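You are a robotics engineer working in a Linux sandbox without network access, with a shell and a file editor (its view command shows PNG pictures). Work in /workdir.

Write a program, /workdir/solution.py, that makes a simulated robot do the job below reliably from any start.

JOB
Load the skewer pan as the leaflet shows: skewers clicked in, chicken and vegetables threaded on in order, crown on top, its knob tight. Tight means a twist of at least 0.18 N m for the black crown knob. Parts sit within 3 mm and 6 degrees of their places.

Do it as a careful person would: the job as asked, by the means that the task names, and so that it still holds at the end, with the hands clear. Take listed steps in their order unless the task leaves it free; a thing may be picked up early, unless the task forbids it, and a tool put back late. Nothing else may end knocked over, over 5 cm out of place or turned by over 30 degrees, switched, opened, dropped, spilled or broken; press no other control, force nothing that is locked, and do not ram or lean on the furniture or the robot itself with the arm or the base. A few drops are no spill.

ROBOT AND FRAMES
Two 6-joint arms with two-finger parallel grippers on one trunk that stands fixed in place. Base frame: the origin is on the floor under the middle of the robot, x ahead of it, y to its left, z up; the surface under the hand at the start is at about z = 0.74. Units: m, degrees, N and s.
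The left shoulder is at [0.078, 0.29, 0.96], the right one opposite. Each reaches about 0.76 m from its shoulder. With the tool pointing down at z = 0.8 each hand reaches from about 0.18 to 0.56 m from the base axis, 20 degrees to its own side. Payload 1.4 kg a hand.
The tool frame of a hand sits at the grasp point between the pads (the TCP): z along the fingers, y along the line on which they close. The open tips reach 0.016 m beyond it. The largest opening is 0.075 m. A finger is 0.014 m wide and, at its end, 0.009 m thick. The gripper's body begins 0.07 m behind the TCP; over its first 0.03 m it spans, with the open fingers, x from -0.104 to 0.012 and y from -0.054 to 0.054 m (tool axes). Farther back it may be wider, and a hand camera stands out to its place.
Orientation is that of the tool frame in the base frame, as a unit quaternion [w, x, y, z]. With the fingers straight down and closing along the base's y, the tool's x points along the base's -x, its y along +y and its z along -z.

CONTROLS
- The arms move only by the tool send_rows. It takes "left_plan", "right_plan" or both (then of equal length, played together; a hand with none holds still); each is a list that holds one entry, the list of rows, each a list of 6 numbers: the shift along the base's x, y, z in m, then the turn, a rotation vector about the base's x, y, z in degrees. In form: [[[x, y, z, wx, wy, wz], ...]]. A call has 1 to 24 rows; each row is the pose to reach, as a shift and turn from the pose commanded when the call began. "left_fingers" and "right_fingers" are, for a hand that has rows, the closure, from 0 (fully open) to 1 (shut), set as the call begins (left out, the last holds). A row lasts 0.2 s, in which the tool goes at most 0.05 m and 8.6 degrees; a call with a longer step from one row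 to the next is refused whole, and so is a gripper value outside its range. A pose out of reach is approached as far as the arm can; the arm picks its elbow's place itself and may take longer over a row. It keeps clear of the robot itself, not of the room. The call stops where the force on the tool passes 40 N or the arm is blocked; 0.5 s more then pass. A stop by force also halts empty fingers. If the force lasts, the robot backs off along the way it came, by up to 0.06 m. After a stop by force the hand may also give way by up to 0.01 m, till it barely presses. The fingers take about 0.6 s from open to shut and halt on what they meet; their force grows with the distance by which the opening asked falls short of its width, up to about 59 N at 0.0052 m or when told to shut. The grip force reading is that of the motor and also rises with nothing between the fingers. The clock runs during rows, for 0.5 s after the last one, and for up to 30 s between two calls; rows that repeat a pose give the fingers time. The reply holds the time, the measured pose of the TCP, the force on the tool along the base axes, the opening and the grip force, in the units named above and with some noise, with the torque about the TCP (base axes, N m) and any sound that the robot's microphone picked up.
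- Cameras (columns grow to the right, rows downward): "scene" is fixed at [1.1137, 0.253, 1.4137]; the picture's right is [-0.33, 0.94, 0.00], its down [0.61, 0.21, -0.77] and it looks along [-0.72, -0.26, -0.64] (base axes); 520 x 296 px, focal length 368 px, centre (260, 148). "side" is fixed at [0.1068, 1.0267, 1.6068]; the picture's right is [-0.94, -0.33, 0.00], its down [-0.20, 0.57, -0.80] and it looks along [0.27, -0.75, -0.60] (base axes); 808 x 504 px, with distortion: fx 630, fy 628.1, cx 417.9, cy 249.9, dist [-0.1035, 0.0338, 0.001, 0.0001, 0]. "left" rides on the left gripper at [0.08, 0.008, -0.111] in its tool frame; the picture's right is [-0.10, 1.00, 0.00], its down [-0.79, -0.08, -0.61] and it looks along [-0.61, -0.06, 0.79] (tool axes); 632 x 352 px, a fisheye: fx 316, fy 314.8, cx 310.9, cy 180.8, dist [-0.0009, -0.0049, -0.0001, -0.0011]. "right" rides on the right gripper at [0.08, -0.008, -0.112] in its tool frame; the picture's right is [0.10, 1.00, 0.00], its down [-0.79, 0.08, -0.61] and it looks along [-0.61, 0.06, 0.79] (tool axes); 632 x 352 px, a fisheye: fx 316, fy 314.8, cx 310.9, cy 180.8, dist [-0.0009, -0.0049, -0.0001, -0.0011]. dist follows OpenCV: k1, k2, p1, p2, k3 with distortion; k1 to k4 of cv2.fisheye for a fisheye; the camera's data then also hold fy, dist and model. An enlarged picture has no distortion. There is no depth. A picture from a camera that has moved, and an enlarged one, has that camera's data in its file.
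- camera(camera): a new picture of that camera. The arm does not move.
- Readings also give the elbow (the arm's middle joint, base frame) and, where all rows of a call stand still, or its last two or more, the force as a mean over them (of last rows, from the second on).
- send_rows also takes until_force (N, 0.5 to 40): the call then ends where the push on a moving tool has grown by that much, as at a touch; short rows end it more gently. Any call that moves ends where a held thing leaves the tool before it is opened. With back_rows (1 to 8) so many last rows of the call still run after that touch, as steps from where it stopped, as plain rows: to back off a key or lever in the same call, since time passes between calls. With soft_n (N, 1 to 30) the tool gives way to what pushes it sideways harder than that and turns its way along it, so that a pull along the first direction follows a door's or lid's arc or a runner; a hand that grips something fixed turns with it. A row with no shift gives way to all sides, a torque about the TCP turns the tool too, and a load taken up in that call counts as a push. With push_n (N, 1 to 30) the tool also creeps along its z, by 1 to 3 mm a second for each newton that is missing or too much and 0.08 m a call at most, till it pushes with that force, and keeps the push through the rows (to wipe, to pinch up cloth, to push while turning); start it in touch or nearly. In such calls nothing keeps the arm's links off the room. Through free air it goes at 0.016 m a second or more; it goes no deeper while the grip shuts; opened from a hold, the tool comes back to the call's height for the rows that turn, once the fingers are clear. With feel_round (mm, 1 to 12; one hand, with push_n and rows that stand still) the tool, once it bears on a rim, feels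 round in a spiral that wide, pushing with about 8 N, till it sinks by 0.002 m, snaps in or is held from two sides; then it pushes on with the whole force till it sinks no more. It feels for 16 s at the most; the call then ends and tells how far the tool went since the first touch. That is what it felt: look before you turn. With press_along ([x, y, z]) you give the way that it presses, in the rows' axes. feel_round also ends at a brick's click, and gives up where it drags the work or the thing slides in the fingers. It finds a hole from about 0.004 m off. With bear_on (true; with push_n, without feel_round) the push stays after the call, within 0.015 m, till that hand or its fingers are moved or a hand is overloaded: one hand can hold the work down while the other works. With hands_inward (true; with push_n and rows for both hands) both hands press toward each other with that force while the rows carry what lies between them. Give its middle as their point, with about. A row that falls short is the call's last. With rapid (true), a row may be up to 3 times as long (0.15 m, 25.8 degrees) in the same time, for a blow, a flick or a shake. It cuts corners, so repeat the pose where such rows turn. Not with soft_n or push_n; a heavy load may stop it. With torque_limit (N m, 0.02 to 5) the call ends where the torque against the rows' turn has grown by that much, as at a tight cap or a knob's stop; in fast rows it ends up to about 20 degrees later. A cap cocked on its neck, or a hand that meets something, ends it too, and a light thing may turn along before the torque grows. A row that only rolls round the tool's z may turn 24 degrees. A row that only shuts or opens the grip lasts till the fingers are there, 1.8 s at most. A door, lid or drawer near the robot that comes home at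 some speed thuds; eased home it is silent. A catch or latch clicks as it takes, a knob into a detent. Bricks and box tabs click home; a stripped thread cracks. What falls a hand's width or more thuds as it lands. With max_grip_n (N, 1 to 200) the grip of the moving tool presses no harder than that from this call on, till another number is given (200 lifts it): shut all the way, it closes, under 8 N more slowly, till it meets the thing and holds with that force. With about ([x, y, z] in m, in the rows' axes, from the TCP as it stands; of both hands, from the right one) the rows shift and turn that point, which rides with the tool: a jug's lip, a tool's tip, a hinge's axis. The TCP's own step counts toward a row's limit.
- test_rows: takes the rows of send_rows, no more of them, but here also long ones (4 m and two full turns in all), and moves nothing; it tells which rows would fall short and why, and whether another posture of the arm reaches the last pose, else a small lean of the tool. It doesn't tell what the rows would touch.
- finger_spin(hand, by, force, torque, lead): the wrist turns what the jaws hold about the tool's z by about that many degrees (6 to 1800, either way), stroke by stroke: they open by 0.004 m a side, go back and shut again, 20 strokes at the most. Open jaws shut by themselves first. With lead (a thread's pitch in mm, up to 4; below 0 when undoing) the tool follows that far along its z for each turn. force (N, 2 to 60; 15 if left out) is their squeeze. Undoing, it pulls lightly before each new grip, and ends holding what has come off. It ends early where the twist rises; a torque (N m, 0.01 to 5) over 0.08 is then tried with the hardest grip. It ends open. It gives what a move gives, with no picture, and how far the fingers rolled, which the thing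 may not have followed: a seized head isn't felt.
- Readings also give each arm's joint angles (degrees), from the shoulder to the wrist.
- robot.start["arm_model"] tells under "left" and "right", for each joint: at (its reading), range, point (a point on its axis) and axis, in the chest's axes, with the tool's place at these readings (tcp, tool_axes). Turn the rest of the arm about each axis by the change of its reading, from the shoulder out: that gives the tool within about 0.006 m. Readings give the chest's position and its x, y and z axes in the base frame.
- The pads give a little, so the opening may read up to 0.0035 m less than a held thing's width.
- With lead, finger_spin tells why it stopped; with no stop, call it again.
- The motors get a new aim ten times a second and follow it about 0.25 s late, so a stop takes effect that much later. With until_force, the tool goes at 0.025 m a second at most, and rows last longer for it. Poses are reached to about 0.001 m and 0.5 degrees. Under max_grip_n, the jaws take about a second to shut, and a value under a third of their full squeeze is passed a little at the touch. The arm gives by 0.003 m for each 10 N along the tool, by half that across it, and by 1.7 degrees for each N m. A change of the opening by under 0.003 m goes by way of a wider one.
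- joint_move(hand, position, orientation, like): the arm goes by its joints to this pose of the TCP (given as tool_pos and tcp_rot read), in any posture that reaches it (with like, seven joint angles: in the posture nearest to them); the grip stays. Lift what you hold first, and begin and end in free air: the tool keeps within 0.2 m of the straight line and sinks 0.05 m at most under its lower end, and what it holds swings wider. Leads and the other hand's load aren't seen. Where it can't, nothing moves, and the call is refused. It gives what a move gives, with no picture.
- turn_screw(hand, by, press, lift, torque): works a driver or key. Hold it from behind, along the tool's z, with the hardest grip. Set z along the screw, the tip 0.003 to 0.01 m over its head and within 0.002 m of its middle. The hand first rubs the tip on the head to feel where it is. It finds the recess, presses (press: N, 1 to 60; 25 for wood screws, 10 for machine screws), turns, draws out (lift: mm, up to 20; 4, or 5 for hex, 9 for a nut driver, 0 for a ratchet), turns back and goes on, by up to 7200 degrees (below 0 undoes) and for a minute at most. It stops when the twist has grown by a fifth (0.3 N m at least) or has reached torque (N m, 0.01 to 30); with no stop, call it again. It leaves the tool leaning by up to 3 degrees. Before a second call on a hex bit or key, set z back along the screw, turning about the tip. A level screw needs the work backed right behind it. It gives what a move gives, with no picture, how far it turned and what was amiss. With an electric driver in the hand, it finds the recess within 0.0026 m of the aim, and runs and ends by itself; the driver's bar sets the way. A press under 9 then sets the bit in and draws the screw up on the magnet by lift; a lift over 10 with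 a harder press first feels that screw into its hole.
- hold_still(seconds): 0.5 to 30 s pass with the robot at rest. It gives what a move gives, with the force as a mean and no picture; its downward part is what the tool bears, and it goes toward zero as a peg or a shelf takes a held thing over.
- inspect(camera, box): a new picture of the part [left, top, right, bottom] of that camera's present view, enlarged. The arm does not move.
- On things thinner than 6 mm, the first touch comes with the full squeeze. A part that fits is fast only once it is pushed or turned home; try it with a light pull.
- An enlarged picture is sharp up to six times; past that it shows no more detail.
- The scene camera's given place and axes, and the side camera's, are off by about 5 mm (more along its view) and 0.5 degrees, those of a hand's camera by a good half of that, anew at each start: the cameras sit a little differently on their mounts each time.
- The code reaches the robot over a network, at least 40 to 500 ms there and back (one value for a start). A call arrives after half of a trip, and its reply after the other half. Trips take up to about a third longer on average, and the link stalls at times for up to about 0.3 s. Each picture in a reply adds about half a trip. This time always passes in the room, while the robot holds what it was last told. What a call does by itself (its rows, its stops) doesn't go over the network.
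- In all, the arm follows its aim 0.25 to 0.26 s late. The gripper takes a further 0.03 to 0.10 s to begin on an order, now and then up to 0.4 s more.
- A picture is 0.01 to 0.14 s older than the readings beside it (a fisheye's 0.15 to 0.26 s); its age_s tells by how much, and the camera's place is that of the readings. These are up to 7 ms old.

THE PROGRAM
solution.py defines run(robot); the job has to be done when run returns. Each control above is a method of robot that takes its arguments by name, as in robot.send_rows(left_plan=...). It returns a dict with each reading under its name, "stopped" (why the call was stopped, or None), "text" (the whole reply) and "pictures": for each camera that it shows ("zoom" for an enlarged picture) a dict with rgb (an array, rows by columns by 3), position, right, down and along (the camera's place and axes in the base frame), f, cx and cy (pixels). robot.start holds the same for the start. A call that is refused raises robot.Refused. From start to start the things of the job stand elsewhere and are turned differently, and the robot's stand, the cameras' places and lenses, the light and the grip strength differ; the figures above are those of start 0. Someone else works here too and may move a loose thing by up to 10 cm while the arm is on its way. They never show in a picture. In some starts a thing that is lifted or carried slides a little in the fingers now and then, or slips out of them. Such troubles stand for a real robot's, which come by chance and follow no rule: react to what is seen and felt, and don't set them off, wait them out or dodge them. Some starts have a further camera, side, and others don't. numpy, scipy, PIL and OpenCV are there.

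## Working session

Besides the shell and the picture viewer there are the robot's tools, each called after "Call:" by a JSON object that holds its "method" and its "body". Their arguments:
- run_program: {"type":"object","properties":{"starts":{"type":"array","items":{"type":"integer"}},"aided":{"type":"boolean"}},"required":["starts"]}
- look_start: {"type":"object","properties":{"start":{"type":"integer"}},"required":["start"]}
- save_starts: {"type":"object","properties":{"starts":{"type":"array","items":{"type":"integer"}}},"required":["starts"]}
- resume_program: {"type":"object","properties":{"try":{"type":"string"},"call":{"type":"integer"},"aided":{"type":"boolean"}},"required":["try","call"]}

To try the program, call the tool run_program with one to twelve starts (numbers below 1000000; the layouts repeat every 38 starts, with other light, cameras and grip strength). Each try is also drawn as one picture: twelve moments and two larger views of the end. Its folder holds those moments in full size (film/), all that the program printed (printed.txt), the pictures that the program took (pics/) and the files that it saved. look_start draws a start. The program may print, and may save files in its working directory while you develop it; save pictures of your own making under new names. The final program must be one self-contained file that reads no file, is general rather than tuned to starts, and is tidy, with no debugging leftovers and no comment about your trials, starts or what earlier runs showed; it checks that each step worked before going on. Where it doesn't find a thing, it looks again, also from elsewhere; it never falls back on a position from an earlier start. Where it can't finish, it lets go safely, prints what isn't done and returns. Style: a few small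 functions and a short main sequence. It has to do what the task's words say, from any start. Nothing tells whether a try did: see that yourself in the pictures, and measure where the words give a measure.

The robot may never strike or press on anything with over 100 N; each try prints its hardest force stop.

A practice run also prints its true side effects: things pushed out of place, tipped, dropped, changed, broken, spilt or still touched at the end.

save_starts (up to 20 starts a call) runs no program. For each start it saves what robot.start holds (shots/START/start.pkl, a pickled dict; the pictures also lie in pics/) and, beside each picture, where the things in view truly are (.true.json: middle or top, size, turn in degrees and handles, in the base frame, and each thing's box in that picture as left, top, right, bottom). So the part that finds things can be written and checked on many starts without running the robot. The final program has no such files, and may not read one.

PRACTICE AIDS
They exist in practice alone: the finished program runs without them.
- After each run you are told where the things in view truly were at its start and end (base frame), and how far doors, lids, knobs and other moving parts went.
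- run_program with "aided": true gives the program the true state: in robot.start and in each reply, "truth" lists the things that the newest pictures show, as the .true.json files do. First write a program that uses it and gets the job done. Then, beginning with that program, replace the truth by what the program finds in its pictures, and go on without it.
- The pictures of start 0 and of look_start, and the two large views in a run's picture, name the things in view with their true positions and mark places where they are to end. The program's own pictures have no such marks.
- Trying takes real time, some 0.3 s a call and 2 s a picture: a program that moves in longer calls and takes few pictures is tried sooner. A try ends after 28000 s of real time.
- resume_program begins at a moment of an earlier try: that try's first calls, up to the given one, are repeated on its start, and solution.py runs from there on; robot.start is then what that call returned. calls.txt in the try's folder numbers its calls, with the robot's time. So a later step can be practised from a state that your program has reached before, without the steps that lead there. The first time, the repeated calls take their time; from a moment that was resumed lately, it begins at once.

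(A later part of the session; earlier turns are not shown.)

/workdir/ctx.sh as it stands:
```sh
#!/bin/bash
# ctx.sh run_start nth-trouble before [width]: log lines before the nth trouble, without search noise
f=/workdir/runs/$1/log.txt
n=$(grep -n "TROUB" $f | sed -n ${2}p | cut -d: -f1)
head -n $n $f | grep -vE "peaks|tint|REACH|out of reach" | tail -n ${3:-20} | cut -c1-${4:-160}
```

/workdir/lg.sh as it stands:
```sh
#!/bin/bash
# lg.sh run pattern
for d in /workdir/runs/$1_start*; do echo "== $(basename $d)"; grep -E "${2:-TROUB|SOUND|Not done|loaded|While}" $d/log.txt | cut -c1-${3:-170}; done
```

Call:
{"method": "run_program", "body": {"starts": [169,170,171,174,175,178,179,180,181,182,183,184], "aided": true}}

```text
start 169: the program ran to its end; ended at 1943 s after 898 calls; force stops 0; side effects: none; picture: runs/048_start169/film.png
truly, at the start (base frame, m): skewer pan middle [0.574, -0.285, 0.821], turned -89.0 degrees; squash round middle [0.481, 0.102, 0.761], turned 63.0 degrees; chicken chunk middle [0.337, 0.251, 0.751], turned 134.0 degrees; courgette round middle [0.515, -0.019, 0.761], turned -38.0 degrees; carrot round middle [0.652, -0.06, 0.751], turned -33.0 degrees; courgette round middle [0.386, -0.141, 0.751], turned 121.0 degrees; chicken chunk middle [0.636, 0.018, 0.751], turned -17.0 degrees; courgette round middle [0.406, 0.041, 0.761], turned -7.0 degrees; squash round middle [0.317, 0.009, 0.751], turned -41.0 degrees; carrot round middle [0.649, 0.124, 0.751], turned -30.0 degrees; chicken chunk middle [0.425, 0.24, 0.751], turned 81.0 degrees; carrot round middle [0.451, -0.034, 0.761], turned 171.0 degrees; squash round middle [0.526, 0.266, 0.751], turned 37.0 degrees; three-armed crown middle [0.401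, -0.421, 0.749], turned -88.0 degrees; steel skewer middle [0.425, -0.216, 0.823], turned -93.0 degrees; steel skewer middle [0.422, -0.261, 0.823], turned -93.0 degrees
truly, at the end (base frame, m): skewer pan middle [0.556, -0.281, 0.821], turned -70.0 degrees; squash round middle [0.602, -0.229, 0.784], turned 19.0 degrees; chicken chunk middle [0.498, -0.209, 0.784], turned 74.0 degrees; courgette round middle [0.498, -0.209, 0.806], turned -82.0 degrees; carrot round middle [0.533, -0.311, 0.828], turned -49.0 degrees; courgette round middle [0.534, -0.311, 0.784], turned 95.0 degrees; chicken chunk middle [0.602, -0.229, 0.85], turned 179.0 degrees; courgette round middle [0.603, -0.229, 0.828], turned -52.0 degrees; squash round middle [0.497, -0.209, 0.828], turned -100.0 degrees; carrot round middle [0.496, -0.209, 0.85], turned -106.0 degrees; chicken chunk middle [0.534, -0.311, 0.806], turned 126.0 degrees; carrot round middle [0.603, -0.229, 0.806], turned 141.0 degrees; squash round middle [0.533, -0.31, 0.85], turned 38.0 degrees; three-armed crown middle [0.558, -0.244, 0.884], turned -71.0 degrees; steel skewer middle [0.533, -0.31, 0.823], turned -169.0 degrees; steel skewer middle [0.497, -0.209, 0.823], turned -48.0 degrees

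start 170: the program ran to its end; ended at 1939 s after 1013 calls; force stops 0; side effects: none; picture: runs/048_start170/film.png
truly, at the start (base frame, m): skewer pan middle [0.558, -0.188, 0.821], turned -96.0 degrees; squash round middle [0.353, -0.031, 0.751], turned 3.0 degrees; chicken chunk middle [0.605, 0.273, 0.751], turned -128.0 degrees; courgette round middle [0.551, 0.183, 0.757], turned -4.0 degrees; carrot round middle [0.667, 0.038, 0.751], turned 177.0 degrees; courgette round middle [0.259, -0.019, 0.751], turned 130.0 degrees; chicken chunk middle [0.433, 0.243, 0.761], turned -30.0 degrees; courgette round middle [0.423, 0.366, 0.751], turned -159.0 degrees; squash round middle [0.399, 0.047, 0.761], turned 142.0 degrees; carrot round middle [0.359, 0.186, 0.761], turned 61.0 degrees; chicken chunk middle [0.268, 0.354, 0.751], turned -93.0 degrees; carrot round middle [0.513, 0.311, 0.761], turned -19.0 degrees; squash round middle [0.284, 0.238, 0.751], turned 40.0 degrees; three-armed crown middle [0.296, -0.317, 0.749], turned 23.0 degrees; steel skewer middle [0.354, -0.106, 0.823], turned -92.0 degrees; steel skewer middle [0.352, -0.151, 0.823], turned -92.0 degrees
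truly, at the end (base frame, m): skewer pan middle [0.5, -0.184, 0.821], turned -97.0 degrees; squash round middle [0.478, -0.093, 0.828], turned 20.0 degrees; chicken chunk middle [0.479, -0.093, 0.784], turned -157.0 degrees; courgette round middle [0.48, -0.093, 0.806], turned -17.0 degrees; carrot round middle [0.479, -0.093, 0.85], turned -168.0 degrees; courgette round middle [0.467, -0.2, 0.784], turned 31.0 degrees; chicken chunk middle [0.467, -0.2, 0.806], turned -76.0 degrees; courgette round middle [0.565, -0.158, 0.828], turned 80.0 degrees; squash round middle [0.565, -0.158, 0.784], turned 110.0 degrees; carrot round middle [0.566, -0.157, 0.806], turned 15.0 degrees; chicken chunk middle [0.565, -0.157, 0.85], turned 131.0 degrees; carrot round middle [0.466, -0.2, 0.828], turned -64.0 degrees; squash round middle [0.466, -0.2, 0.85], turned -9.0 degrees; three-armed crown middle [0.497, -0.137, 0.884], turned 24.0 degrees; steel skewer middle [0.565, -0.157, 0.823], turned -167.0 degrees; steel skewer middle [0.479, -0.093, 0.823], turned -141.0 degrees

start 171: the program ran to its end; ended at 1817 s after 976 calls; force stops 0; side effects: none; picture: runs/048_start171/film.png
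truly, at the start (base frame, m): skewer pan middle [0.543, -0.161, 0.821], turned -74.0 degrees; squash round middle [0.634, 0.207, 0.751], turned -147.0 degrees; chicken chunk middle [0.36, 0.425, 0.751], turned -67.0 degrees; courgette round middle [0.315, 0.16, 0.761], turned 14.0 degrees; carrot round middle [0.399, 0.375, 0.757], turned -168.0 degrees; courgette round middle [0.41, 0.15, 0.761], turned -72.0 degrees; chicken chunk middle [0.301, 0.009, 0.751], turned 173.0 degrees; courgette round middle [0.533, 0.322, 0.761], turned 113.0 degrees; squash round middle [0.611, 0.08, 0.751], turned 171.0 degrees; carrot round middle [0.297, 0.341, 0.757], turned -103.0 degrees; chicken chunk middle [0.48, 0.034, 0.751], turned -87.0 degrees; carrot round middle [0.372, 0.026, 0.751], turned 136.0 degrees; squash round middle [0.486, 0.146, 0.761], turned 126.0 degrees; three-armed crown middle [0.316, -0.282, 0.749], turned 101.0 degrees; steel skewer middle [0.33, -0.055, 0.823], turned -96.0 degrees; steel skewer middle [0.325, -0.1, 0.823], turned -96.0 degrees
truly, at the end (base frame, m): skewer pan middle [0.487, -0.165, 0.821], turned -74.0 degrees; squash round middle [0.433, -0.09, 0.828], turned 145.0 degrees; chicken chunk middle [0.537, -0.115, 0.85], turned 125.0 degrees; courgette round middle [0.434, -0.089, 0.806], turned -63.0 degrees; carrot round middle [0.433, -0.09, 0.85], turned 37.0 degrees; courgette round middle [0.463, -0.194, 0.784], turned -88.0 degrees; chicken chunk middle [0.434, -0.089, 0.784], turned 9.0 degrees; courgette round middle [0.537, -0.115, 0.828], turned 9.0 degrees; squash round middle [0.462, -0.193, 0.85], turned 110.0 degrees; carrot round middle [0.463, -0.193, 0.828], turned -171.0 degrees; chicken chunk middle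 [0.463, -0.193, 0.806], turned -42.0 degrees; carrot round middle [0.537, -0.116, 0.806], turned 136.0 degrees; squash round middle [0.538, -0.116, 0.784], turned 125.0 degrees; three-armed crown middle [0.474, -0.148, 0.884], turned 165.0 degrees; steel skewer middle [0.434, -0.09, 0.823], turned -113.0 degrees; steel skewer middle [0.463, -0.193, 0.823], turned -124.0 degrees

start 174: the program ran to its end; ended at 2010 s after 1034 calls; force stops 0; side effects: none; picture: runs/048_start174/film.png
truly, at the start (base frame, m): skewer pan middle [0.562, -0.136, 0.821], turned -93.0 degrees; squash round middle [0.429, 0.203, 0.761], turned 86.0 degrees; chicken chunk middle [0.413, 0.284, 0.761], turned -40.0 degrees; courgette round middle [0.346, -0.005, 0.751], turned -76.0 degrees; carrot round middle [0.595, 0.074, 0.751], turned 41.0 degrees; courgette round middle [0.27, 0.191, 0.751], turned -7.0 degrees; chicken chunk middle [0.662, 0.062, 0.751], turned -41.0 degrees; courgette round middle [0.476, 0.417, 0.751], turned -48.0 degrees; squash round middle [0.418, 0.056, 0.758], turned 4.0 degrees; carrot round middle [0.268, 0.26, 0.751], turned -71.0 degrees; chicken chunk middle [0.297, 0.401, 0.751], turned 155.0 degrees; carrot round middle [0.317, 0.332, 0.761], turned -153.0 degrees; squash round middle [0.59, 0.278, 0.751], turned 2.0 degrees; three-armed crown middle [0.333, -0.286, 0.749], turned -92.0 degrees; steel skewer middle [0.337, -0.071, 0.823], turned -98.0 degrees; steel skewer middle [0.331, -0.115, 0.823], turned -98.0 degrees
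truly, at the end (base frame, m): skewer pan middle [0.499, -0.155, 0.821], turned -85.0 degrees; squash round middle [0.558, -0.116, 0.784], turned 53.0 degrees; chicken chunk middle [0.461, -0.07, 0.784], turned -178.0 degrees; courgette round middle [0.47, -0.177, 0.784], turned -78.0 degrees; carrot round middle [0.559, -0.116, 0.806], turned 25.0 degrees; courgette round middle [0.558, -0.115, 0.828], turned -31.0 degrees; chicken chunk middle [0.471, -0.177, 0.806], turned -86.0 degrees; courgette round middle [0.461, -0.071, 0.806], turned -122.0 degrees; squash round middle [0.47, -0.177, 0.85], turned -144.0 degrees; carrot round middle [0.47, -0.177, 0.828], turned -115.0 degrees; chicken chunk middle [0.557, -0.116, 0.85], turned 34.0 degrees; carrot round middle [0.461, -0.071, 0.85], turned 102.0 degrees; squash round middle [0.461, -0.071, 0.828], turned -27.0 degrees; three-armed crown middle [0.511, -0.12, 0.884], turned -85.0 degrees; steel skewer middle [0.461, -0.07, 0.823], turned -115.0 degrees; steel skewer middle [0.47, -0.177, 0.823], turned -142.0 degrees

start 175: the program ran to its end; ended at 2090 s after 1094 calls; force stops 0; side effects: none; picture: runs/048_start175/film.png
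truly, at the start (base frame, m): skewer pan middle [0.513, -0.033, 0.821], turned -90.0 degrees; squash round middle [0.293, 0.506, 0.751], turned -156.0 degrees; chicken chunk middle [0.384, 0.402, 0.761], turned 174.0 degrees; courgette round middle [0.588, 0.258, 0.751], turned 120.0 degrees; carrot round middle [0.422, 0.292, 0.761], turned 146.0 degrees; courgette round middle [0.364, 0.115, 0.751], turned 49.0 degrees; chicken chunk middle [0.631, 0.441, 0.751], turned -26.0 degrees; courgette round middle [0.581, 0.162, 0.751], turned -12.0 degrees; squash round middle [0.512, 0.268, 0.761], turned -78.0 degrees; carrot round middle [0.28, 0.104, 0.751], turned 76.0 degrees; chicken chunk middle [0.56, 0.402, 0.751], turned 90.0 degrees; carrot round middle [0.448, 0.521, 0.751], turned 32.0 degrees; squash round middle [0.292, 0.174, 0.756], turned -175.0 degrees; three-armed crown middle [0.315, -0.192, 0.749], turned 73.0 degrees; steel skewer middle [0.315, 0.037, 0.823], turned -62.0 degrees; steel skewer middle [0.337, -0.002, 0.823], turned -62.0 degrees
truly, at the end (base frame, m): skewer pan middle [0.493, -0.143, 0.821], turned -79.0 degrees; squash round middle [0.446, -0.064, 0.828], turned -143.0 degrees; chicken chunk middle [0.467, -0.168, 0.806], turned 176.0 degrees; courgette round middle [0.547, -0.099, 0.828], turned 97.0 degrees; carrot round middle [0.446, -0.064, 0.85], turned 57.0 degrees; courgette round middle [0.466, -0.169, 0.784], turned 32.0 degrees; chicken chunk middle [0.446, -0.063, 0.784], turned -131.0 degrees; courgette round middle [0.446, -0.064, 0.806], turned 56.0 degrees; squash round middle [0.548, -0.099, 0.784], turned -94.0 degrees; carrot round middle [0.548, -0.099, 0.806], turned 15.0 degrees; chicken chunk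 middle [0.548, -0.098, 0.85], turned 60.0 degrees; carrot round middle [0.466, -0.169, 0.828], turned -10.0 degrees; squash round middle [0.466, -0.168, 0.85], turned 171.0 degrees; three-armed crown middle [0.476, -0.099, 0.884], turned 41.0 degrees; steel skewer middle [0.446, -0.063, 0.823], turned -151.0 degrees; steel skewer middle [0.466, -0.169, 0.823], turned -122.0 degrees

start 178: the program ran to its end; ended at 2307 s after 1078 calls; force stops 0; side effects: none; picture: runs/048_start178/film.png
truly, at the start (base frame, m): skewer pan middle [0.539, -0.066, 0.821], turned -87.0 degrees; squash round middle [0.503, 0.146, 0.761], turned -6.0 degrees; chicken chunk middle [0.561, 0.286, 0.751], turned -5.0 degrees; courgette round middle [0.485, 0.284, 0.761], turned -3.0 degrees; carrot round middle [0.554, 0.449, 0.751], turned -41.0 degrees; courgette round middle [0.602, 0.15, 0.751], turned -66.0 degrees; chicken chunk middle [0.29, 0.314, 0.757], turned 53.0 degrees; courgette round middle [0.675, 0.461, 0.751], turned -146.0 degrees; squash round middle [0.305, 0.225, 0.761], turned -32.0 degrees; carrot round middle [0.355, 0.342, 0.761], turned 16.0 degrees; chicken chunk middle [0.393, 0.463, 0.751], turned 88.0 degrees; carrot round middle [0.35, 0.396, 0.761], turned 72.0 degrees; squash round middle [0.613, 0.37, 0.751], turned 135.0 degrees; three-armed crown middle [0.342, -0.235, 0.749], turned -79.0 degrees; steel skewer middle [0.354, -0.01, 0.823], turned -120.0 degrees; steel skewer middle [0.332, -0.049, 0.823], turned -120.0 degrees
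truly, at the end (base frame, m): skewer pan middle [0.478, -0.122, 0.821], turned -86.0 degrees; squash round middle [0.44, -0.037, 0.828], turned -139.0 degrees; chicken chunk middle [0.441, -0.037, 0.784], turned -139.0 degrees; courgette round middle [0.537, -0.083, 0.828], turned -109.0 degrees; carrot round middle [0.537, -0.084, 0.806], turned 175.0 degrees; courgette round middle [0.449, -0.144, 0.784], turned -112.0 degrees; chicken chunk middle [0.45, -0.144, 0.806], turned -7.0 degrees; courgette round middle [0.441, -0.038, 0.806], turned 45.0 degrees; squash round middle [0.538, -0.084, 0.784], turned -60.0 degrees; carrot round middle [0.44, -0.037, 0.85], turned -147.0 degrees; chicken chunk middle [0.538, -0.083, 0.85], turned -49.0 degrees; carrot round middle [0.449, -0.144, 0.828], turned -48.0 degrees; squash round middle [0.448, -0.145, 0.85], turned 75.0 degrees; three-armed crown middle [0.491, -0.087, 0.884], turned -85.0 degrees; steel skewer middle [0.441, -0.037, 0.823], turned -149.0 degrees; steel skewer middle [0.449, -0.144, 0.823], turned -179.0 degrees

start 179: the program ran to its end; ended at 1962 s after 1009 calls; force stops 0; side effects: none; picture: runs/048_start179/film.png
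truly, at the start (base frame, m): skewer pan middle [0.543, -0.174, 0.821], turned -95.0 degrees; squash round middle [0.619, 0.083, 0.751], turned 58.0 degrees; chicken chunk middle [0.276, 0.217, 0.751], turned -10.0 degrees; courgette round middle [0.472, 0.353, 0.751], turned 132.0 degrees; carrot round middle [0.379, 0.04, 0.761], turned 177.0 degrees; courgette round middle [0.349, 0.196, 0.761], turned -119.0 degrees; chicken chunk middle [0.313, 0.097, 0.761], turned -54.0 degrees; courgette round middle [0.611, 0.174, 0.751], turned -48.0 degrees; squash round middle [0.369, -0.012, 0.757], turned -89.0 degrees; carrot round middle [0.3, -0.03, 0.751], turned 89.0 degrees; chicken chunk middle [0.309, 0.362, 0.751], turned 120.0 degrees; carrot round middle [0.463, 0.183, 0.761], turned -123.0 degrees; squash round middle [0.427, 0.114, 0.761], turned -149.0 degrees; three-armed crown middle [0.345, -0.331, 0.749], turned -85.0 degrees; steel skewer middle [0.361, -0.118, 0.823], turned -87.0 degrees; steel skewer middle [0.364, -0.162, 0.823], turned -87.0 degrees
truly, at the end (base frame, m): skewer pan middle [0.502, -0.212, 0.821], turned -93.0 degrees; squash round middle [0.475, -0.124, 0.828], turned 74.0 degrees; chicken chunk middle [0.565, -0.182, 0.85], turned -69.0 degrees; courgette round middle [0.475, -0.124, 0.806], turned 88.0 degrees; carrot round middle [0.566, -0.182, 0.806], turned 117.0 degrees; courgette round middle [0.47, -0.231, 0.784], turned -179.0 degrees; chicken chunk middle [0.475, -0.124, 0.784], turned -43.0 degrees; courgette round middle [0.565, -0.182, 0.828], turned -108.0 degrees; squash round middle [0.47, -0.231, 0.85], turned -42.0 degrees; carrot round middle [0.47, -0.231, 0.828], turned 120.0 degrees; chicken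 chunk middle [0.47, -0.231, 0.806], turned 36.0 degrees; carrot round middle [0.476, -0.124, 0.85], turned -136.0 degrees; squash round middle [0.566, -0.182, 0.784], turned -179.0 degrees; three-armed crown middle [0.519, -0.18, 0.884], turned -93.0 degrees; steel skewer middle [0.475, -0.124, 0.823], turned -116.0 degrees; steel skewer middle [0.47, -0.231, 0.823], turned -149.0 degrees

start 180: the program ran to its end; ended at 2024 s after 948 calls; force stops 0; side effects: none; picture: runs/048_start180/film.png
truly, at the start (base frame, m): skewer pan middle [0.533, -0.185, 0.821], turned -83.0 degrees; squash round middle [0.592, 0.112, 0.751], turned -95.0 degrees; chicken chunk middle [0.297, 0.275, 0.757], turned -143.0 degrees; courgette round middle [0.261, 0.111, 0.751], turned -103.0 degrees; carrot round middle [0.602, 0.027, 0.751], turned 137.0 degrees; courgette round middle [0.579, 0.174, 0.751], turned 90.0 degrees; chicken chunk middle [0.482, 0.232, 0.761], turned -7.0 degrees; courgette round middle [0.455, 0.02, 0.761], turned -7.0 degrees; squash round middle [0.327, 0.003, 0.757], turned 176.0 degrees; carrot round middle [0.632, 0.248, 0.751], turned -174.0 degrees; chicken chunk middle [0.444, 0.366, 0.751], turned 77.0 degrees; carrot round middle [0.293, 0.349, 0.751], turned -82.0 degrees; squash round middle [0.441, 0.126, 0.761], turned -99.0 degrees; three-armed crown middle [0.336, -0.306, 0.749], turned -95.0 degrees; steel skewer middle [0.305, -0.091, 0.823], turned -77.0 degrees; steel skewer middle [0.315, -0.135, 0.823], turned -77.0 degrees
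truly, at the end (base frame, m): skewer pan middle [0.498, -0.18, 0.821], turned -77.0 degrees; squash round middle [0.448, -0.101, 0.828], turned 175.0 degrees; chicken chunk middle [0.55, -0.133, 0.85], turned -140.0 degrees; courgette round middle [0.448, -0.101, 0.806], turned 77.0 degrees; carrot round middle [0.471, -0.206, 0.828], turned 76.0 degrees; courgette round middle [0.55, -0.134, 0.828], turned 38.0 degrees; chicken chunk middle [0.448, -0.101, 0.784], turned -99.0 degrees; courgette round middle [0.472, -0.206, 0.784], turned -9.0 degrees; squash round middle [0.472, -0.206, 0.85], turned 80.0 degrees; carrot round middle [0.551, -0.134, 0.806], turned 127.0 degrees; chicken chunk middle [0.473, -0.207, 0.806], turned -11.0 degrees; carrot round middle [0.448, -0.102, 0.85], turned -142.0 degrees; squash round middle [0.552, -0.133, 0.784], turned -159.0 degrees; three-armed crown middle [0.505, -0.144, 0.884], turned -77.0 degrees; steel skewer middle [0.448, -0.101, 0.823], turned -137.0 degrees; steel skewer middle [0.472, -0.206, 0.823], turned -123.0 degrees

start 181: the program ran to its end; ended at 2106 s after 1097 calls; force stops 0; side effects: none; picture: runs/048_start181/film.png
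truly, at the start (base frame, m): skewer pan middle [0.491, -0.021, 0.821], turned -88.0 degrees; squash round middle [0.263, 0.291, 0.761], turned -117.0 degrees; chicken chunk middle [0.329, 0.381, 0.761], turned 168.0 degrees; courgette round middle [0.284, 0.507, 0.751], turned 82.0 degrees; carrot round middle [0.242, 0.115, 0.751], turned -49.0 degrees; courgette round middle [0.365, 0.514, 0.751], turned 128.0 degrees; chicken chunk middle [0.561, 0.416, 0.751], turned 169.0 degrees; courgette round middle [0.312, 0.196, 0.761], turned 139.0 degrees; squash round middle [0.562, 0.177, 0.751], turned -148.0 degrees; carrot round middle [0.464, 0.523, 0.751], turned -11.0 degrees; chicken chunk middle [0.487, 0.385, 0.761], turned -1.0 degrees; carrot round middle [0.226, 0.396, 0.751], turned 62.0 degrees; squash round middle [0.448, 0.237, 0.761], turned -81.0 degrees; three-armed crown middle [0.277, -0.178, 0.749], turned -89.0 degrees; steel skewer middle [0.325, 0.024, 0.823], turned -115.0 degrees; steel skewer middle [0.306, -0.017, 0.823], turned -115.0 degrees
truly, at the end (base frame, m): skewer pan middle [0.457, -0.065, 0.821], turned -83.0 degrees; squash round middle [0.428, -0.089, 0.85], turned 150.0 degrees; chicken chunk middle [0.415, 0.018, 0.784], turned 172.0 degrees; courgette round middle [0.513, -0.024, 0.828], turned -68.0 degrees; carrot round middle [0.513, -0.024, 0.806], turned -109.0 degrees; courgette round middle [0.414, 0.017, 0.806], turned 68.0 degrees; chicken chunk middle [0.513, -0.024, 0.85], turned 138.0 degrees; courgette round middle [0.428, -0.09, 0.784], turned 125.0 degrees; squash round middle [0.514, -0.024, 0.784], turned 154.0 degrees; carrot round middle [0.428, -0.089, 0.828], turned -57.0 degrees; chicken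 chunk middle [0.428, -0.089, 0.806], turned -33.0 degrees; carrot round middle [0.414, 0.017, 0.85], turned 45.0 degrees; squash round middle [0.415, 0.017, 0.828], turned -51.0 degrees; three-armed crown middle [0.467, -0.03, 0.884], turned -83.0 degrees; steel skewer middle [0.514, -0.024, 0.823], turned -146.0 degrees; steel skewer middle [0.415, 0.017, 0.823], turned -115.0 degrees

start 182: the program ran to its end; ended at 1751 s after 906 calls; force stops 0; side effects: none; picture: runs/048_start182/film.png
truly, at the start (base frame, m): skewer pan middle [0.463, -0.133, 0.821], turned -90.0 degrees; squash round middle [0.273, 0.12, 0.761], turned -8.0 degrees; chicken chunk middle [0.378, 0.325, 0.761], turned -157.0 degrees; courgette round middle [0.263, 0.003, 0.751], turned -82.0 degrees; carrot round middle [0.459, 0.245, 0.761], turned -95.0 degrees; courgette round middle [0.381, 0.152, 0.761], turned 106.0 degrees; chicken chunk middle [0.387, 0.035, 0.751], turned 92.0 degrees; courgette round middle [0.545, 0.176, 0.751], turned -60.0 degrees; squash round middle [0.549, 0.098, 0.751], turned -74.0 degrees; carrot round middle [0.614, 0.248, 0.751], turned -154.0 degrees; chicken chunk middle [0.232, 0.19, 0.751], turned -69.0 degrees; carrot round middle [0.591, 0.355, 0.751], turned -145.0 degrees; squash round middle [0.469, 0.184, 0.761], turned 13.0 degrees; three-armed crown middle [0.264, -0.274, 0.749], turned 162.0 degrees; steel skewer middle [0.269, -0.069, 0.823], turned -84.0 degrees; steel skewer middle [0.273, -0.114, 0.823], turned -84.0 degrees
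truly, at the end (base frame, m): skewer pan middle [0.462, -0.133, 0.821], turned -90.0 degrees; squash round middle [0.523, -0.1, 0.784], turned -54.0 degrees; chicken chunk middle [0.432, -0.153, 0.806], turned 157.0 degrees; courgette round middle [0.432, -0.046, 0.806], turned -83.0 degrees; carrot round middle [0.431, -0.047, 0.85], turned -80.0 degrees; courgette round middle [0.431, -0.153, 0.784], turned 79.0 degrees; chicken chunk middle [0.432, -0.046, 0.784], turned 93.0 degrees; courgette round middle [0.524, -0.1, 0.828], turned -77.0 degrees; squash round middle [0.431, -0.046, 0.828], turned -87.0 degrees; carrot round middle [0.524, -0.099, 0.806], turned 158.0 degrees; chicken chunk middle [0.524, -0.099, 0.85], turned -56.0 degrees; carrot round middle [0.431, -0.153, 0.828], turned 168.0 degrees; squash round middle [0.431, -0.154, 0.85], turned -18.0 degrees; three-armed crown middle [0.454, -0.113, 0.884], turned 150.0 degrees; steel skewer middle [0.431, -0.046, 0.823], turned -115.0 degrees; steel skewer middle [0.431, -0.153, 0.823], turned -142.0 degrees

start 183: the program ran to its end; ended at 2082 s after 1047 calls; force stops 1, the hardest at 40 N; side effects: none; picture: runs/048_start183/film.png
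truly, at the start (base frame, m): skewer pan middle [0.614, -0.133, 0.821], turned -80.0 degrees; squash round middle [0.494, 0.206, 0.761], turned -80.0 degrees; chicken chunk middle [0.539, 0.382, 0.756], turned -143.0 degrees; courgette round middle [0.438, -0.04, 0.751], turned -85.0 degrees; carrot round middle [0.332, 0.002, 0.751], turned -81.0 degrees; courgette round middle [0.39, 0.258, 0.761], turned 89.0 degrees; chicken chunk middle [0.43, 0.338, 0.761], turned -121.0 degrees; courgette round middle [0.567, 0.296, 0.761], turned 36.0 degrees; squash round middle [0.531, 0.073, 0.761], turned 176.0 degrees; carrot round middle [0.676, 0.212, 0.751], turned -141.0 degrees; chicken chunk middle [0.6, 0.185, 0.757], turned 0.0 degrees; carrot round middle [0.694, 0.091, 0.751], turned -75.0 degrees; squash round middle [0.318, 0.224, 0.751], turned 32.0 degrees; three-armed crown middle [0.39, -0.307, 0.749], turned -176.0 degrees; steel skewer middle [0.371, -0.094, 0.823], turned -102.0 degrees; steel skewer middle [0.361, -0.138, 0.823], turned -102.0 degrees
truly, at the end (base frame, m): skewer pan middle [0.519, -0.181, 0.821], turned -92.0 degrees; squash round middle [0.487, -0.199, 0.85], turned -126.0 degrees; chicken chunk middle [0.581, -0.149, 0.85], turned 72.0 degrees; courgette round middle [0.487, -0.2, 0.784], turned -41.0 degrees; carrot round middle [0.581, -0.149, 0.806], turned -99.0 degrees; courgette round middle [0.491, -0.093, 0.806], turned 86.0 degrees; chicken chunk middle [0.487, -0.2, 0.806], turned 139.0 degrees; courgette round middle [0.582, -0.15, 0.828], turned 5.0 degrees; squash round middle [0.582, -0.149, 0.784], turned 155.0 degrees; carrot round middle [0.491, -0.093, 0.85], turned -144.0 degrees; chicken chunk middle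 [0.491, -0.092, 0.784], turned -90.0 degrees; carrot round middle [0.487, -0.199, 0.828], turned -120.0 degrees; squash round middle [0.491, -0.092, 0.828], turned 29.0 degrees; three-armed crown middle [0.535, -0.147, 0.884], turned -92.0 degrees; steel skewer middle [0.582, -0.15, 0.823], turned -151.0 degrees; steel skewer middle [0.491, -0.092, 0.823], turned -123.0 degrees

start 184: the program ran to its end; ended at 2298 s after 1145 calls; force stops 0; side effects: none; picture: runs/048_start184/film.png
truly, at the start (base frame, m): skewer pan middle [0.552, -0.064, 0.821], turned -80.0 degrees; squash round middle [0.258, 0.413, 0.751], turned -46.0 degrees; chicken chunk middle [0.295, -0.046, 0.751], turned -78.0 degrees; courgette round middle [0.486, 0.169, 0.761], turned 7.0 degrees; carrot round middle [0.358, 0.307, 0.761], turned -176.0 degrees; courgette round middle [0.266, 0.244, 0.751], turned 97.0 degrees; chicken chunk middle [0.331, 0.459, 0.751], turned -95.0 degrees; courgette round middle [0.446, 0.249, 0.761], turned 71.0 degrees; squash round middle [0.592, 0.162, 0.751], turned 149.0 degrees; carrot round middle [0.274, 0.167, 0.751], turned 176.0 degrees; chicken chunk middle [0.433, 0.39, 0.761], turned -163.0 degrees; carrot round middle [0.333, 0.24, 0.761], turned 84.0 degrees; squash round middle [0.611, 0.312, 0.751], turned 135.0 degrees; three-armed crown middle [0.34, -0.162, 0.749], turned -90.0 degrees; steel skewer middle [0.387, 0.064, 0.823], turned -95.0 degrees; steel skewer middle [0.383, 0.019, 0.823], turned -95.0 degrees
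truly, at the end (base frame, m): skewer pan middle [0.492, -0.102, 0.821], turned -120.0 degrees; squash round middle [0.454, -0.104, 0.85], turned -29.0 degrees; chicken chunk middle [0.51, -0.011, 0.784], turned -94.0 degrees; courgette round middle [0.455, -0.104, 0.784], turned -11.0 degrees; carrot round middle [0.562, -0.105, 0.806], turned 35.0 degrees; courgette round middle [0.562, -0.104, 0.828], turned -37.0 degrees; chicken chunk middle [0.563, -0.105, 0.85], turned 34.0 degrees; courgette round middle [0.509, -0.011, 0.806], turned -58.0 degrees; squash round middle [0.562, -0.105, 0.784], turned 29.0 degrees; carrot round middle [0.509, -0.011, 0.85], turned 162.0 degrees; chicken chunk middle [0.455, -0.103, 0.806], turned 122.0 degrees; carrot round middle [0.455, -0.104, 0.828], turned 52.0 degrees; squash round middle [0.509, -0.011, 0.828], turned -118.0 degrees; three-armed crown middle [0.522, -0.081, 0.884], turned -120.0 degrees; steel skewer middle [0.455, -0.103, 0.823], turned 167.0 degrees; steel skewer middle [0.51, -0.011, 0.823], turned 175.0 degrees
```

```bash
cd /workdir; pkill -f stress.py; ./lg.sh 048 'TROUB|CRASH|Not done|loaded|crack|pop|thud|vacant|Setback' 170
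```

```text
== 048_start169
  vacant 317 128 8
  vacant 318 136 5
  vacant 214 157 3
  vacant 317 98 0
  vacant 171 150 5
  vacant 313 148 4
The pan is loaded.
== 048_start170
  vacant 264 117 1
  vacant 276 160 3
TROUBLE the courgette is not where it was
Setback: the courgette is not where it was
  vacant 311 153 3
  vacant 251 156 3
  vacant 233 157 4
  vacant 261 156 4
  vacant 248 156 4
  vacant 311 153 3
  vacant 176 157 5
The pan is loaded.
== 048_start171
  vacant 313 115 4
  vacant 259 149 2
  vacant 182 110 1
  vacant 317 141 1
  vacant 55 152 5
  vacant 233 118 1
TROUBLE the chicken is not where it was
Setback: the chicken is not where it was
  vacant 310 158 1
  vacant 311 100 4
The pan is loaded.
== 048_start174
  vacant 256 146 1
TROUBLE the chicken is not where it was
Setback: the chicken is not where it was
  vacant 312 139 5
  vacant 258 149 1
  vacant 313 150 5
  vacant 14 129 3
  vacant 265 149 2
  vacant 253 150 3
  vacant 239 134 1
  vacant 247 149 3
  vacant 0
The pan is loaded.
== 048_start175
  vacant 315 111 5
  vacant 185 103 2
  vacant 312 109 2
  vacant 267 100 5
  vacant 242 99 4
  vacant 239 93 1
TROUBLE the squash is not where it was
Setback: the squash is not where it was
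  vacant 168 99 4
  vacant 237 99 2
  vacant 222 100 1
  vacant 223 102 2
  vacant 176 141 8
The pan is loaded.
== 048_start178
  vacant 259 115 1
  vacant 311 171 1
TROUBLE the carrot is not where it was
Setback: the carrot is not where it was
  vacant 278 114 1
  vacant 315 108 1
  vacant 72 169 6
  vacant 222 111 2
  vacant 196 116 4
  vacant 287 170 2
  vacant 212 116 3
  vacant 270 115 2
  vacant 314 168 2
The pan is loaded.
== 048_start179
  vacant 311 94 6
TROUBLE the pan is not where it was
Setback: the pan is not where it was
  vacant 228 139 2
  vacant 165 139 2
  vacant 219 143 1
  vacant 307 147 0
  vacant 315 148 2
  vacant 228 143 2
  vacant 318 154 3
The pan is loaded.
== 048_start180
  vacant 236 143 6
  vacant 311 141 6
  vacant 261 140 5
  vacant 312 131 4
  vacant 313 135 1
  vacant 316 139 7
  vacant 233 143 2
  vacant 267 137 2
  vacant 29 129 2
The pan is loaded.
== 048_start181
TROUBLE the right arm was stopped: stopped in row 22 (right hand): the arm was blocked (arm near the robot's body); the commanded pose is now the measured one
Setback: the right arm was stopped: stopped in row 22 (right hand): the arm was blocked (arm near the robot's body); the commanded pose is now the measured one
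  vacant 265 118 3
  vacant 252 108 5
  vacant 309 103 4
  vacant 212 107 0
  vacant 240 100 3
  vacant 187 107 0
  vacant 191 147 2
  vacant 260 98 2
  vacant 272 99 1
  vacant 58 153 5
  vacant 313 101 2
TROUBLE the fingers have missed the knob
Setback: the fingers have missed the knob
The pan is loaded.
== 048_start182
  vacant 316 136 0
  vacant 218 154 1
  vacant 222 100 4
  vacant 243 102 3
  vacant 304 156 2
  vacant 14 86 2
  vacant 263 107 1
  vacant 213 153 3
The pan is loaded.
== 048_start183
  vacant 298 108 1
  vacant 222 96 1
  vacant 312 160 2
  vacant 192 115 1
TROUBLE the left arm was stopped: stopped in row 1 (left hand): the force on the tool passed its limit at 40 N (the readings are from after the stop); the commanded pose 
Setback: the left arm was stopped: stopped in row 1 (left hand): the force on the tool passed its limit at 40 N (the readings are from after the stop); the commanded pose
  vacant 209 150 1
  vacant 224 120 1
  vacant 180 120 0
  vacant 313 139 1
  vacant 215 121 1
  vacant 311 127 5
  vacant 164 147 4
TROUBLE the fingers have missed the knob
Setback: the fingers have missed the knob
The pan is loaded.
== 048_start184
  vacant 267 135 1
  vacant 208 151 1
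TROUBLE the carrot is not where it was
Setback: the carrot is not where it was
  vacant 270 156 11
  vacant 210 103 1
  vacant 213 161 4
  vacant 210 104 1
  vacant 270 100 1
TROUBLE the left arm was stopped: stopped in row 6 (left hand): the held thing left the tool; the commanded pose is now the measured one
Setback: the left arm was stopped: stopped in row 6 (left hand): the held thing left the tool; the commanded pose is now the measured one
  vacant 251 109 1
  vacant 277 161 3
  vacant 202 145 2
The pan is loaded.
```

```bash
cd /workdir; wc -l src/*.py; ./ctx.sh 048_start183 1 25 220; ./ctx.sh 048_start181 1 20 220
```

```text
run 047 (156-166,168 aided): 11 of 12 (157 knob not found within reach), 75 min
    90 src/a_base.py
   134 src/b_view.py
   226 src/c_arm.py
   187 src/d_shapes.py
    92 src/dbg.py
   105 src/e_find.py
   170 src/f_search.py
   328 src/g_plan.py
   318 src/h_move.py
   132 src/i_survey.py
   332 src/j_steps.py
  2114 total
  hold t 728.0 off [ -0.1  -0.4 -14.5] tilt [-0.3  0.1] in hand [ 1.7  0.6 17.3] F [13.2, 4.8, 2.5] gap 0.0413
  drop 0.023 t 728.0 p [ 470.5 -100.0  900.4] F [13.2, 4.8, 2.5] gap 0.0413 []
  [252] courgette 0.89 [470.6 -98.1 793.9] [-0.0 -0.0  0.0]
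  [253] face 0.73 [470.5 -98.2 794.5] [0.5 0.2 0.0]
  seated True 0.81 [-0.1  0.0  0.0] t 733.9 p [ 469.9 -100.0  829.7] F [0.0, 0.1, -0.1] gap 0.0631 []
STEP chicken on skewer 1 737.1
plan pass left [(10, 0)]
  LATE [-0.4 -0.1  0.1 -2.1 -0.1 -0.2] t 751.1 p [ 315.8 -391.3 1001.7] F [9.3, -1.9, 3.4] gap 0.0631 []
  [254] chicken 0.73 [431.9 344.8 742.5] [-0.3  1.6 -0.0]
  [255] face 0.82 [432.0 344.5 742.7] [ 0.2  2.7 -0.0]
  grasp t 756.7 err [  4.0 -15.3  66.3] [-0.0 -0.1 -0.2] F [-0.9, -0.7, 3.9] gap 0.0645 []
  [256] chicken 0.76 [432.1 342.9 743.6] [ 0.3  2.5 -0.0]
  [257] face 0.92 [432.6 342.3 744.5] [0.5 1.9 0.0]
  grasp t 761.3 err [0.0 3.3 9.1] [-0.0 -0.4  0.5] F [0.2, 1.7, 4.1] gap 0.0645 []
  [258] chicken 0.74 [432.0 342.4 743.9] [0.6 1.5 0.0]
  [259] face 0.93 [432.5 342.0 744.6] [0.6 1.4 0.0]
  grasp t 764.6 err [ 1.3  1.6 11.2] [ 0.1 -0.3  0.1] F [0.2, 1.3, 4.6] gap 0.0645 []
  [260] chicken 0.74 [431.8 342.3 743.6] [0.3 1.4 0.0]
  [261] face 1.00 [432.2 342.2 744.3] [0.3 1.1 0.0]
  grasp t 767.0 err [-0.2  1.1  3.9] [ 0.1 -0.1  0.1] F [-0.2, 2.3, 9.1] gap 0.0644 []
  [262] chicken 0.73 [431.7 342.3 743.3] [0.2 1.1 0.0]
  [263] face 1.00 [432.1 342.3 743.9] [0.4 1.2 0.0]
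  grasp t 769.1 err [-0.1  1.0  3.7] [ 0.1 -0.1  0.1] F [2.9, 2.1, 11.6] gap 0.0644 []
   SOUND 388 ['stopped in row 1 (left hand): the force on the tool passed its limit at 40 N (the readings are from after the stop); the commanded pose is now the measured one']
TROUBLE the left arm was stopped: stopped in row 1 (left hand): the force on the tool passed its limit at 40 N (the readings are from after the stop); the commanded pose is now the measured one
  [149] skewer 0.90 [427.5 -81.8 797.3] [  0.3   0.3 -60.7]
  [150] pan 0.85 [452.3 -26.0 740.2] [  0.0  -0.0 -82.9]
  hold t 355.4 off [-0.7  1.4  8.6] tilt [ 0.2 -0.4] in hand [13.8  0.1 81.1] F [0.4, -1.3, 2.6] gap 0.0045
  [151] skewer 0.91 [428.2 -81.8 796.5] [  0.3  -0.0 -60.3]
  [152] pan 0.88 [452.0 -26.6 739.7] [ -0.1  -0.0 -82.9]
  hold t 358.7 off [0.3 1.8 8.2] tilt [-0.2 -0.3] in hand [13.8  0.1 81.1] F [0.4, -1.2, 3.6] gap 0.0045
  [153] skewer 0.90 [426.1 -82.8 796.4] [ -0.2   0.2 -60.7]
  [154] pan 0.93 [451.8 -25.7 740.0] [  0.0   0.0 -82.9]
  hold t 361.9 off [-1.6  0.1  7.9] tilt [0.3 0.1] in hand [13.9  0.0 81.1] F [0.1, -1.6, 4.7] gap 0.0045
  [155] skewer 0.93 [428.3 -83.4 796.1] [  0.2   0.0 -60.5]
  [156] pan 0.83 [451.9 -26.0 740.1] [  0.0   0.0 -82.9]
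  hold t 365.1 off [ 0.5 -0.3  7.4] tilt [-0.1 -0.2] in hand [13.9  0.0 81.0] F [0.9, -0.6, 3.5] gap 0.0045
  [157] skewer 0.92 [429.0 -83.0 773.1] [  0.4  -0.1 -60.6]
  [158] pan 0.84 [452.5 -25.9 740.5] [  0.1  -0.0 -83.0]
  hold t 367.9 off [  0.7  -0.0 -15.7] tilt [-0.2 -0.2] in hand [13.9  0.0 81.0] F [0.4, -0.8, 2.6] gap 0.0045
   SOUND 206 ['heard: snap']
STEP squash on skewer 2 374.0
plan squash 10.2 [(35, 75)]
   SOUND 210 ["stopped in row 22 (right hand): the arm was blocked (arm near the robot's body); the commanded pose is now the measured one"]
TROUBLE the right arm was stopped: stopped in row 22 (right hand): the arm was blocked (arm near the robot's body); the commanded pose is now the measured one
```

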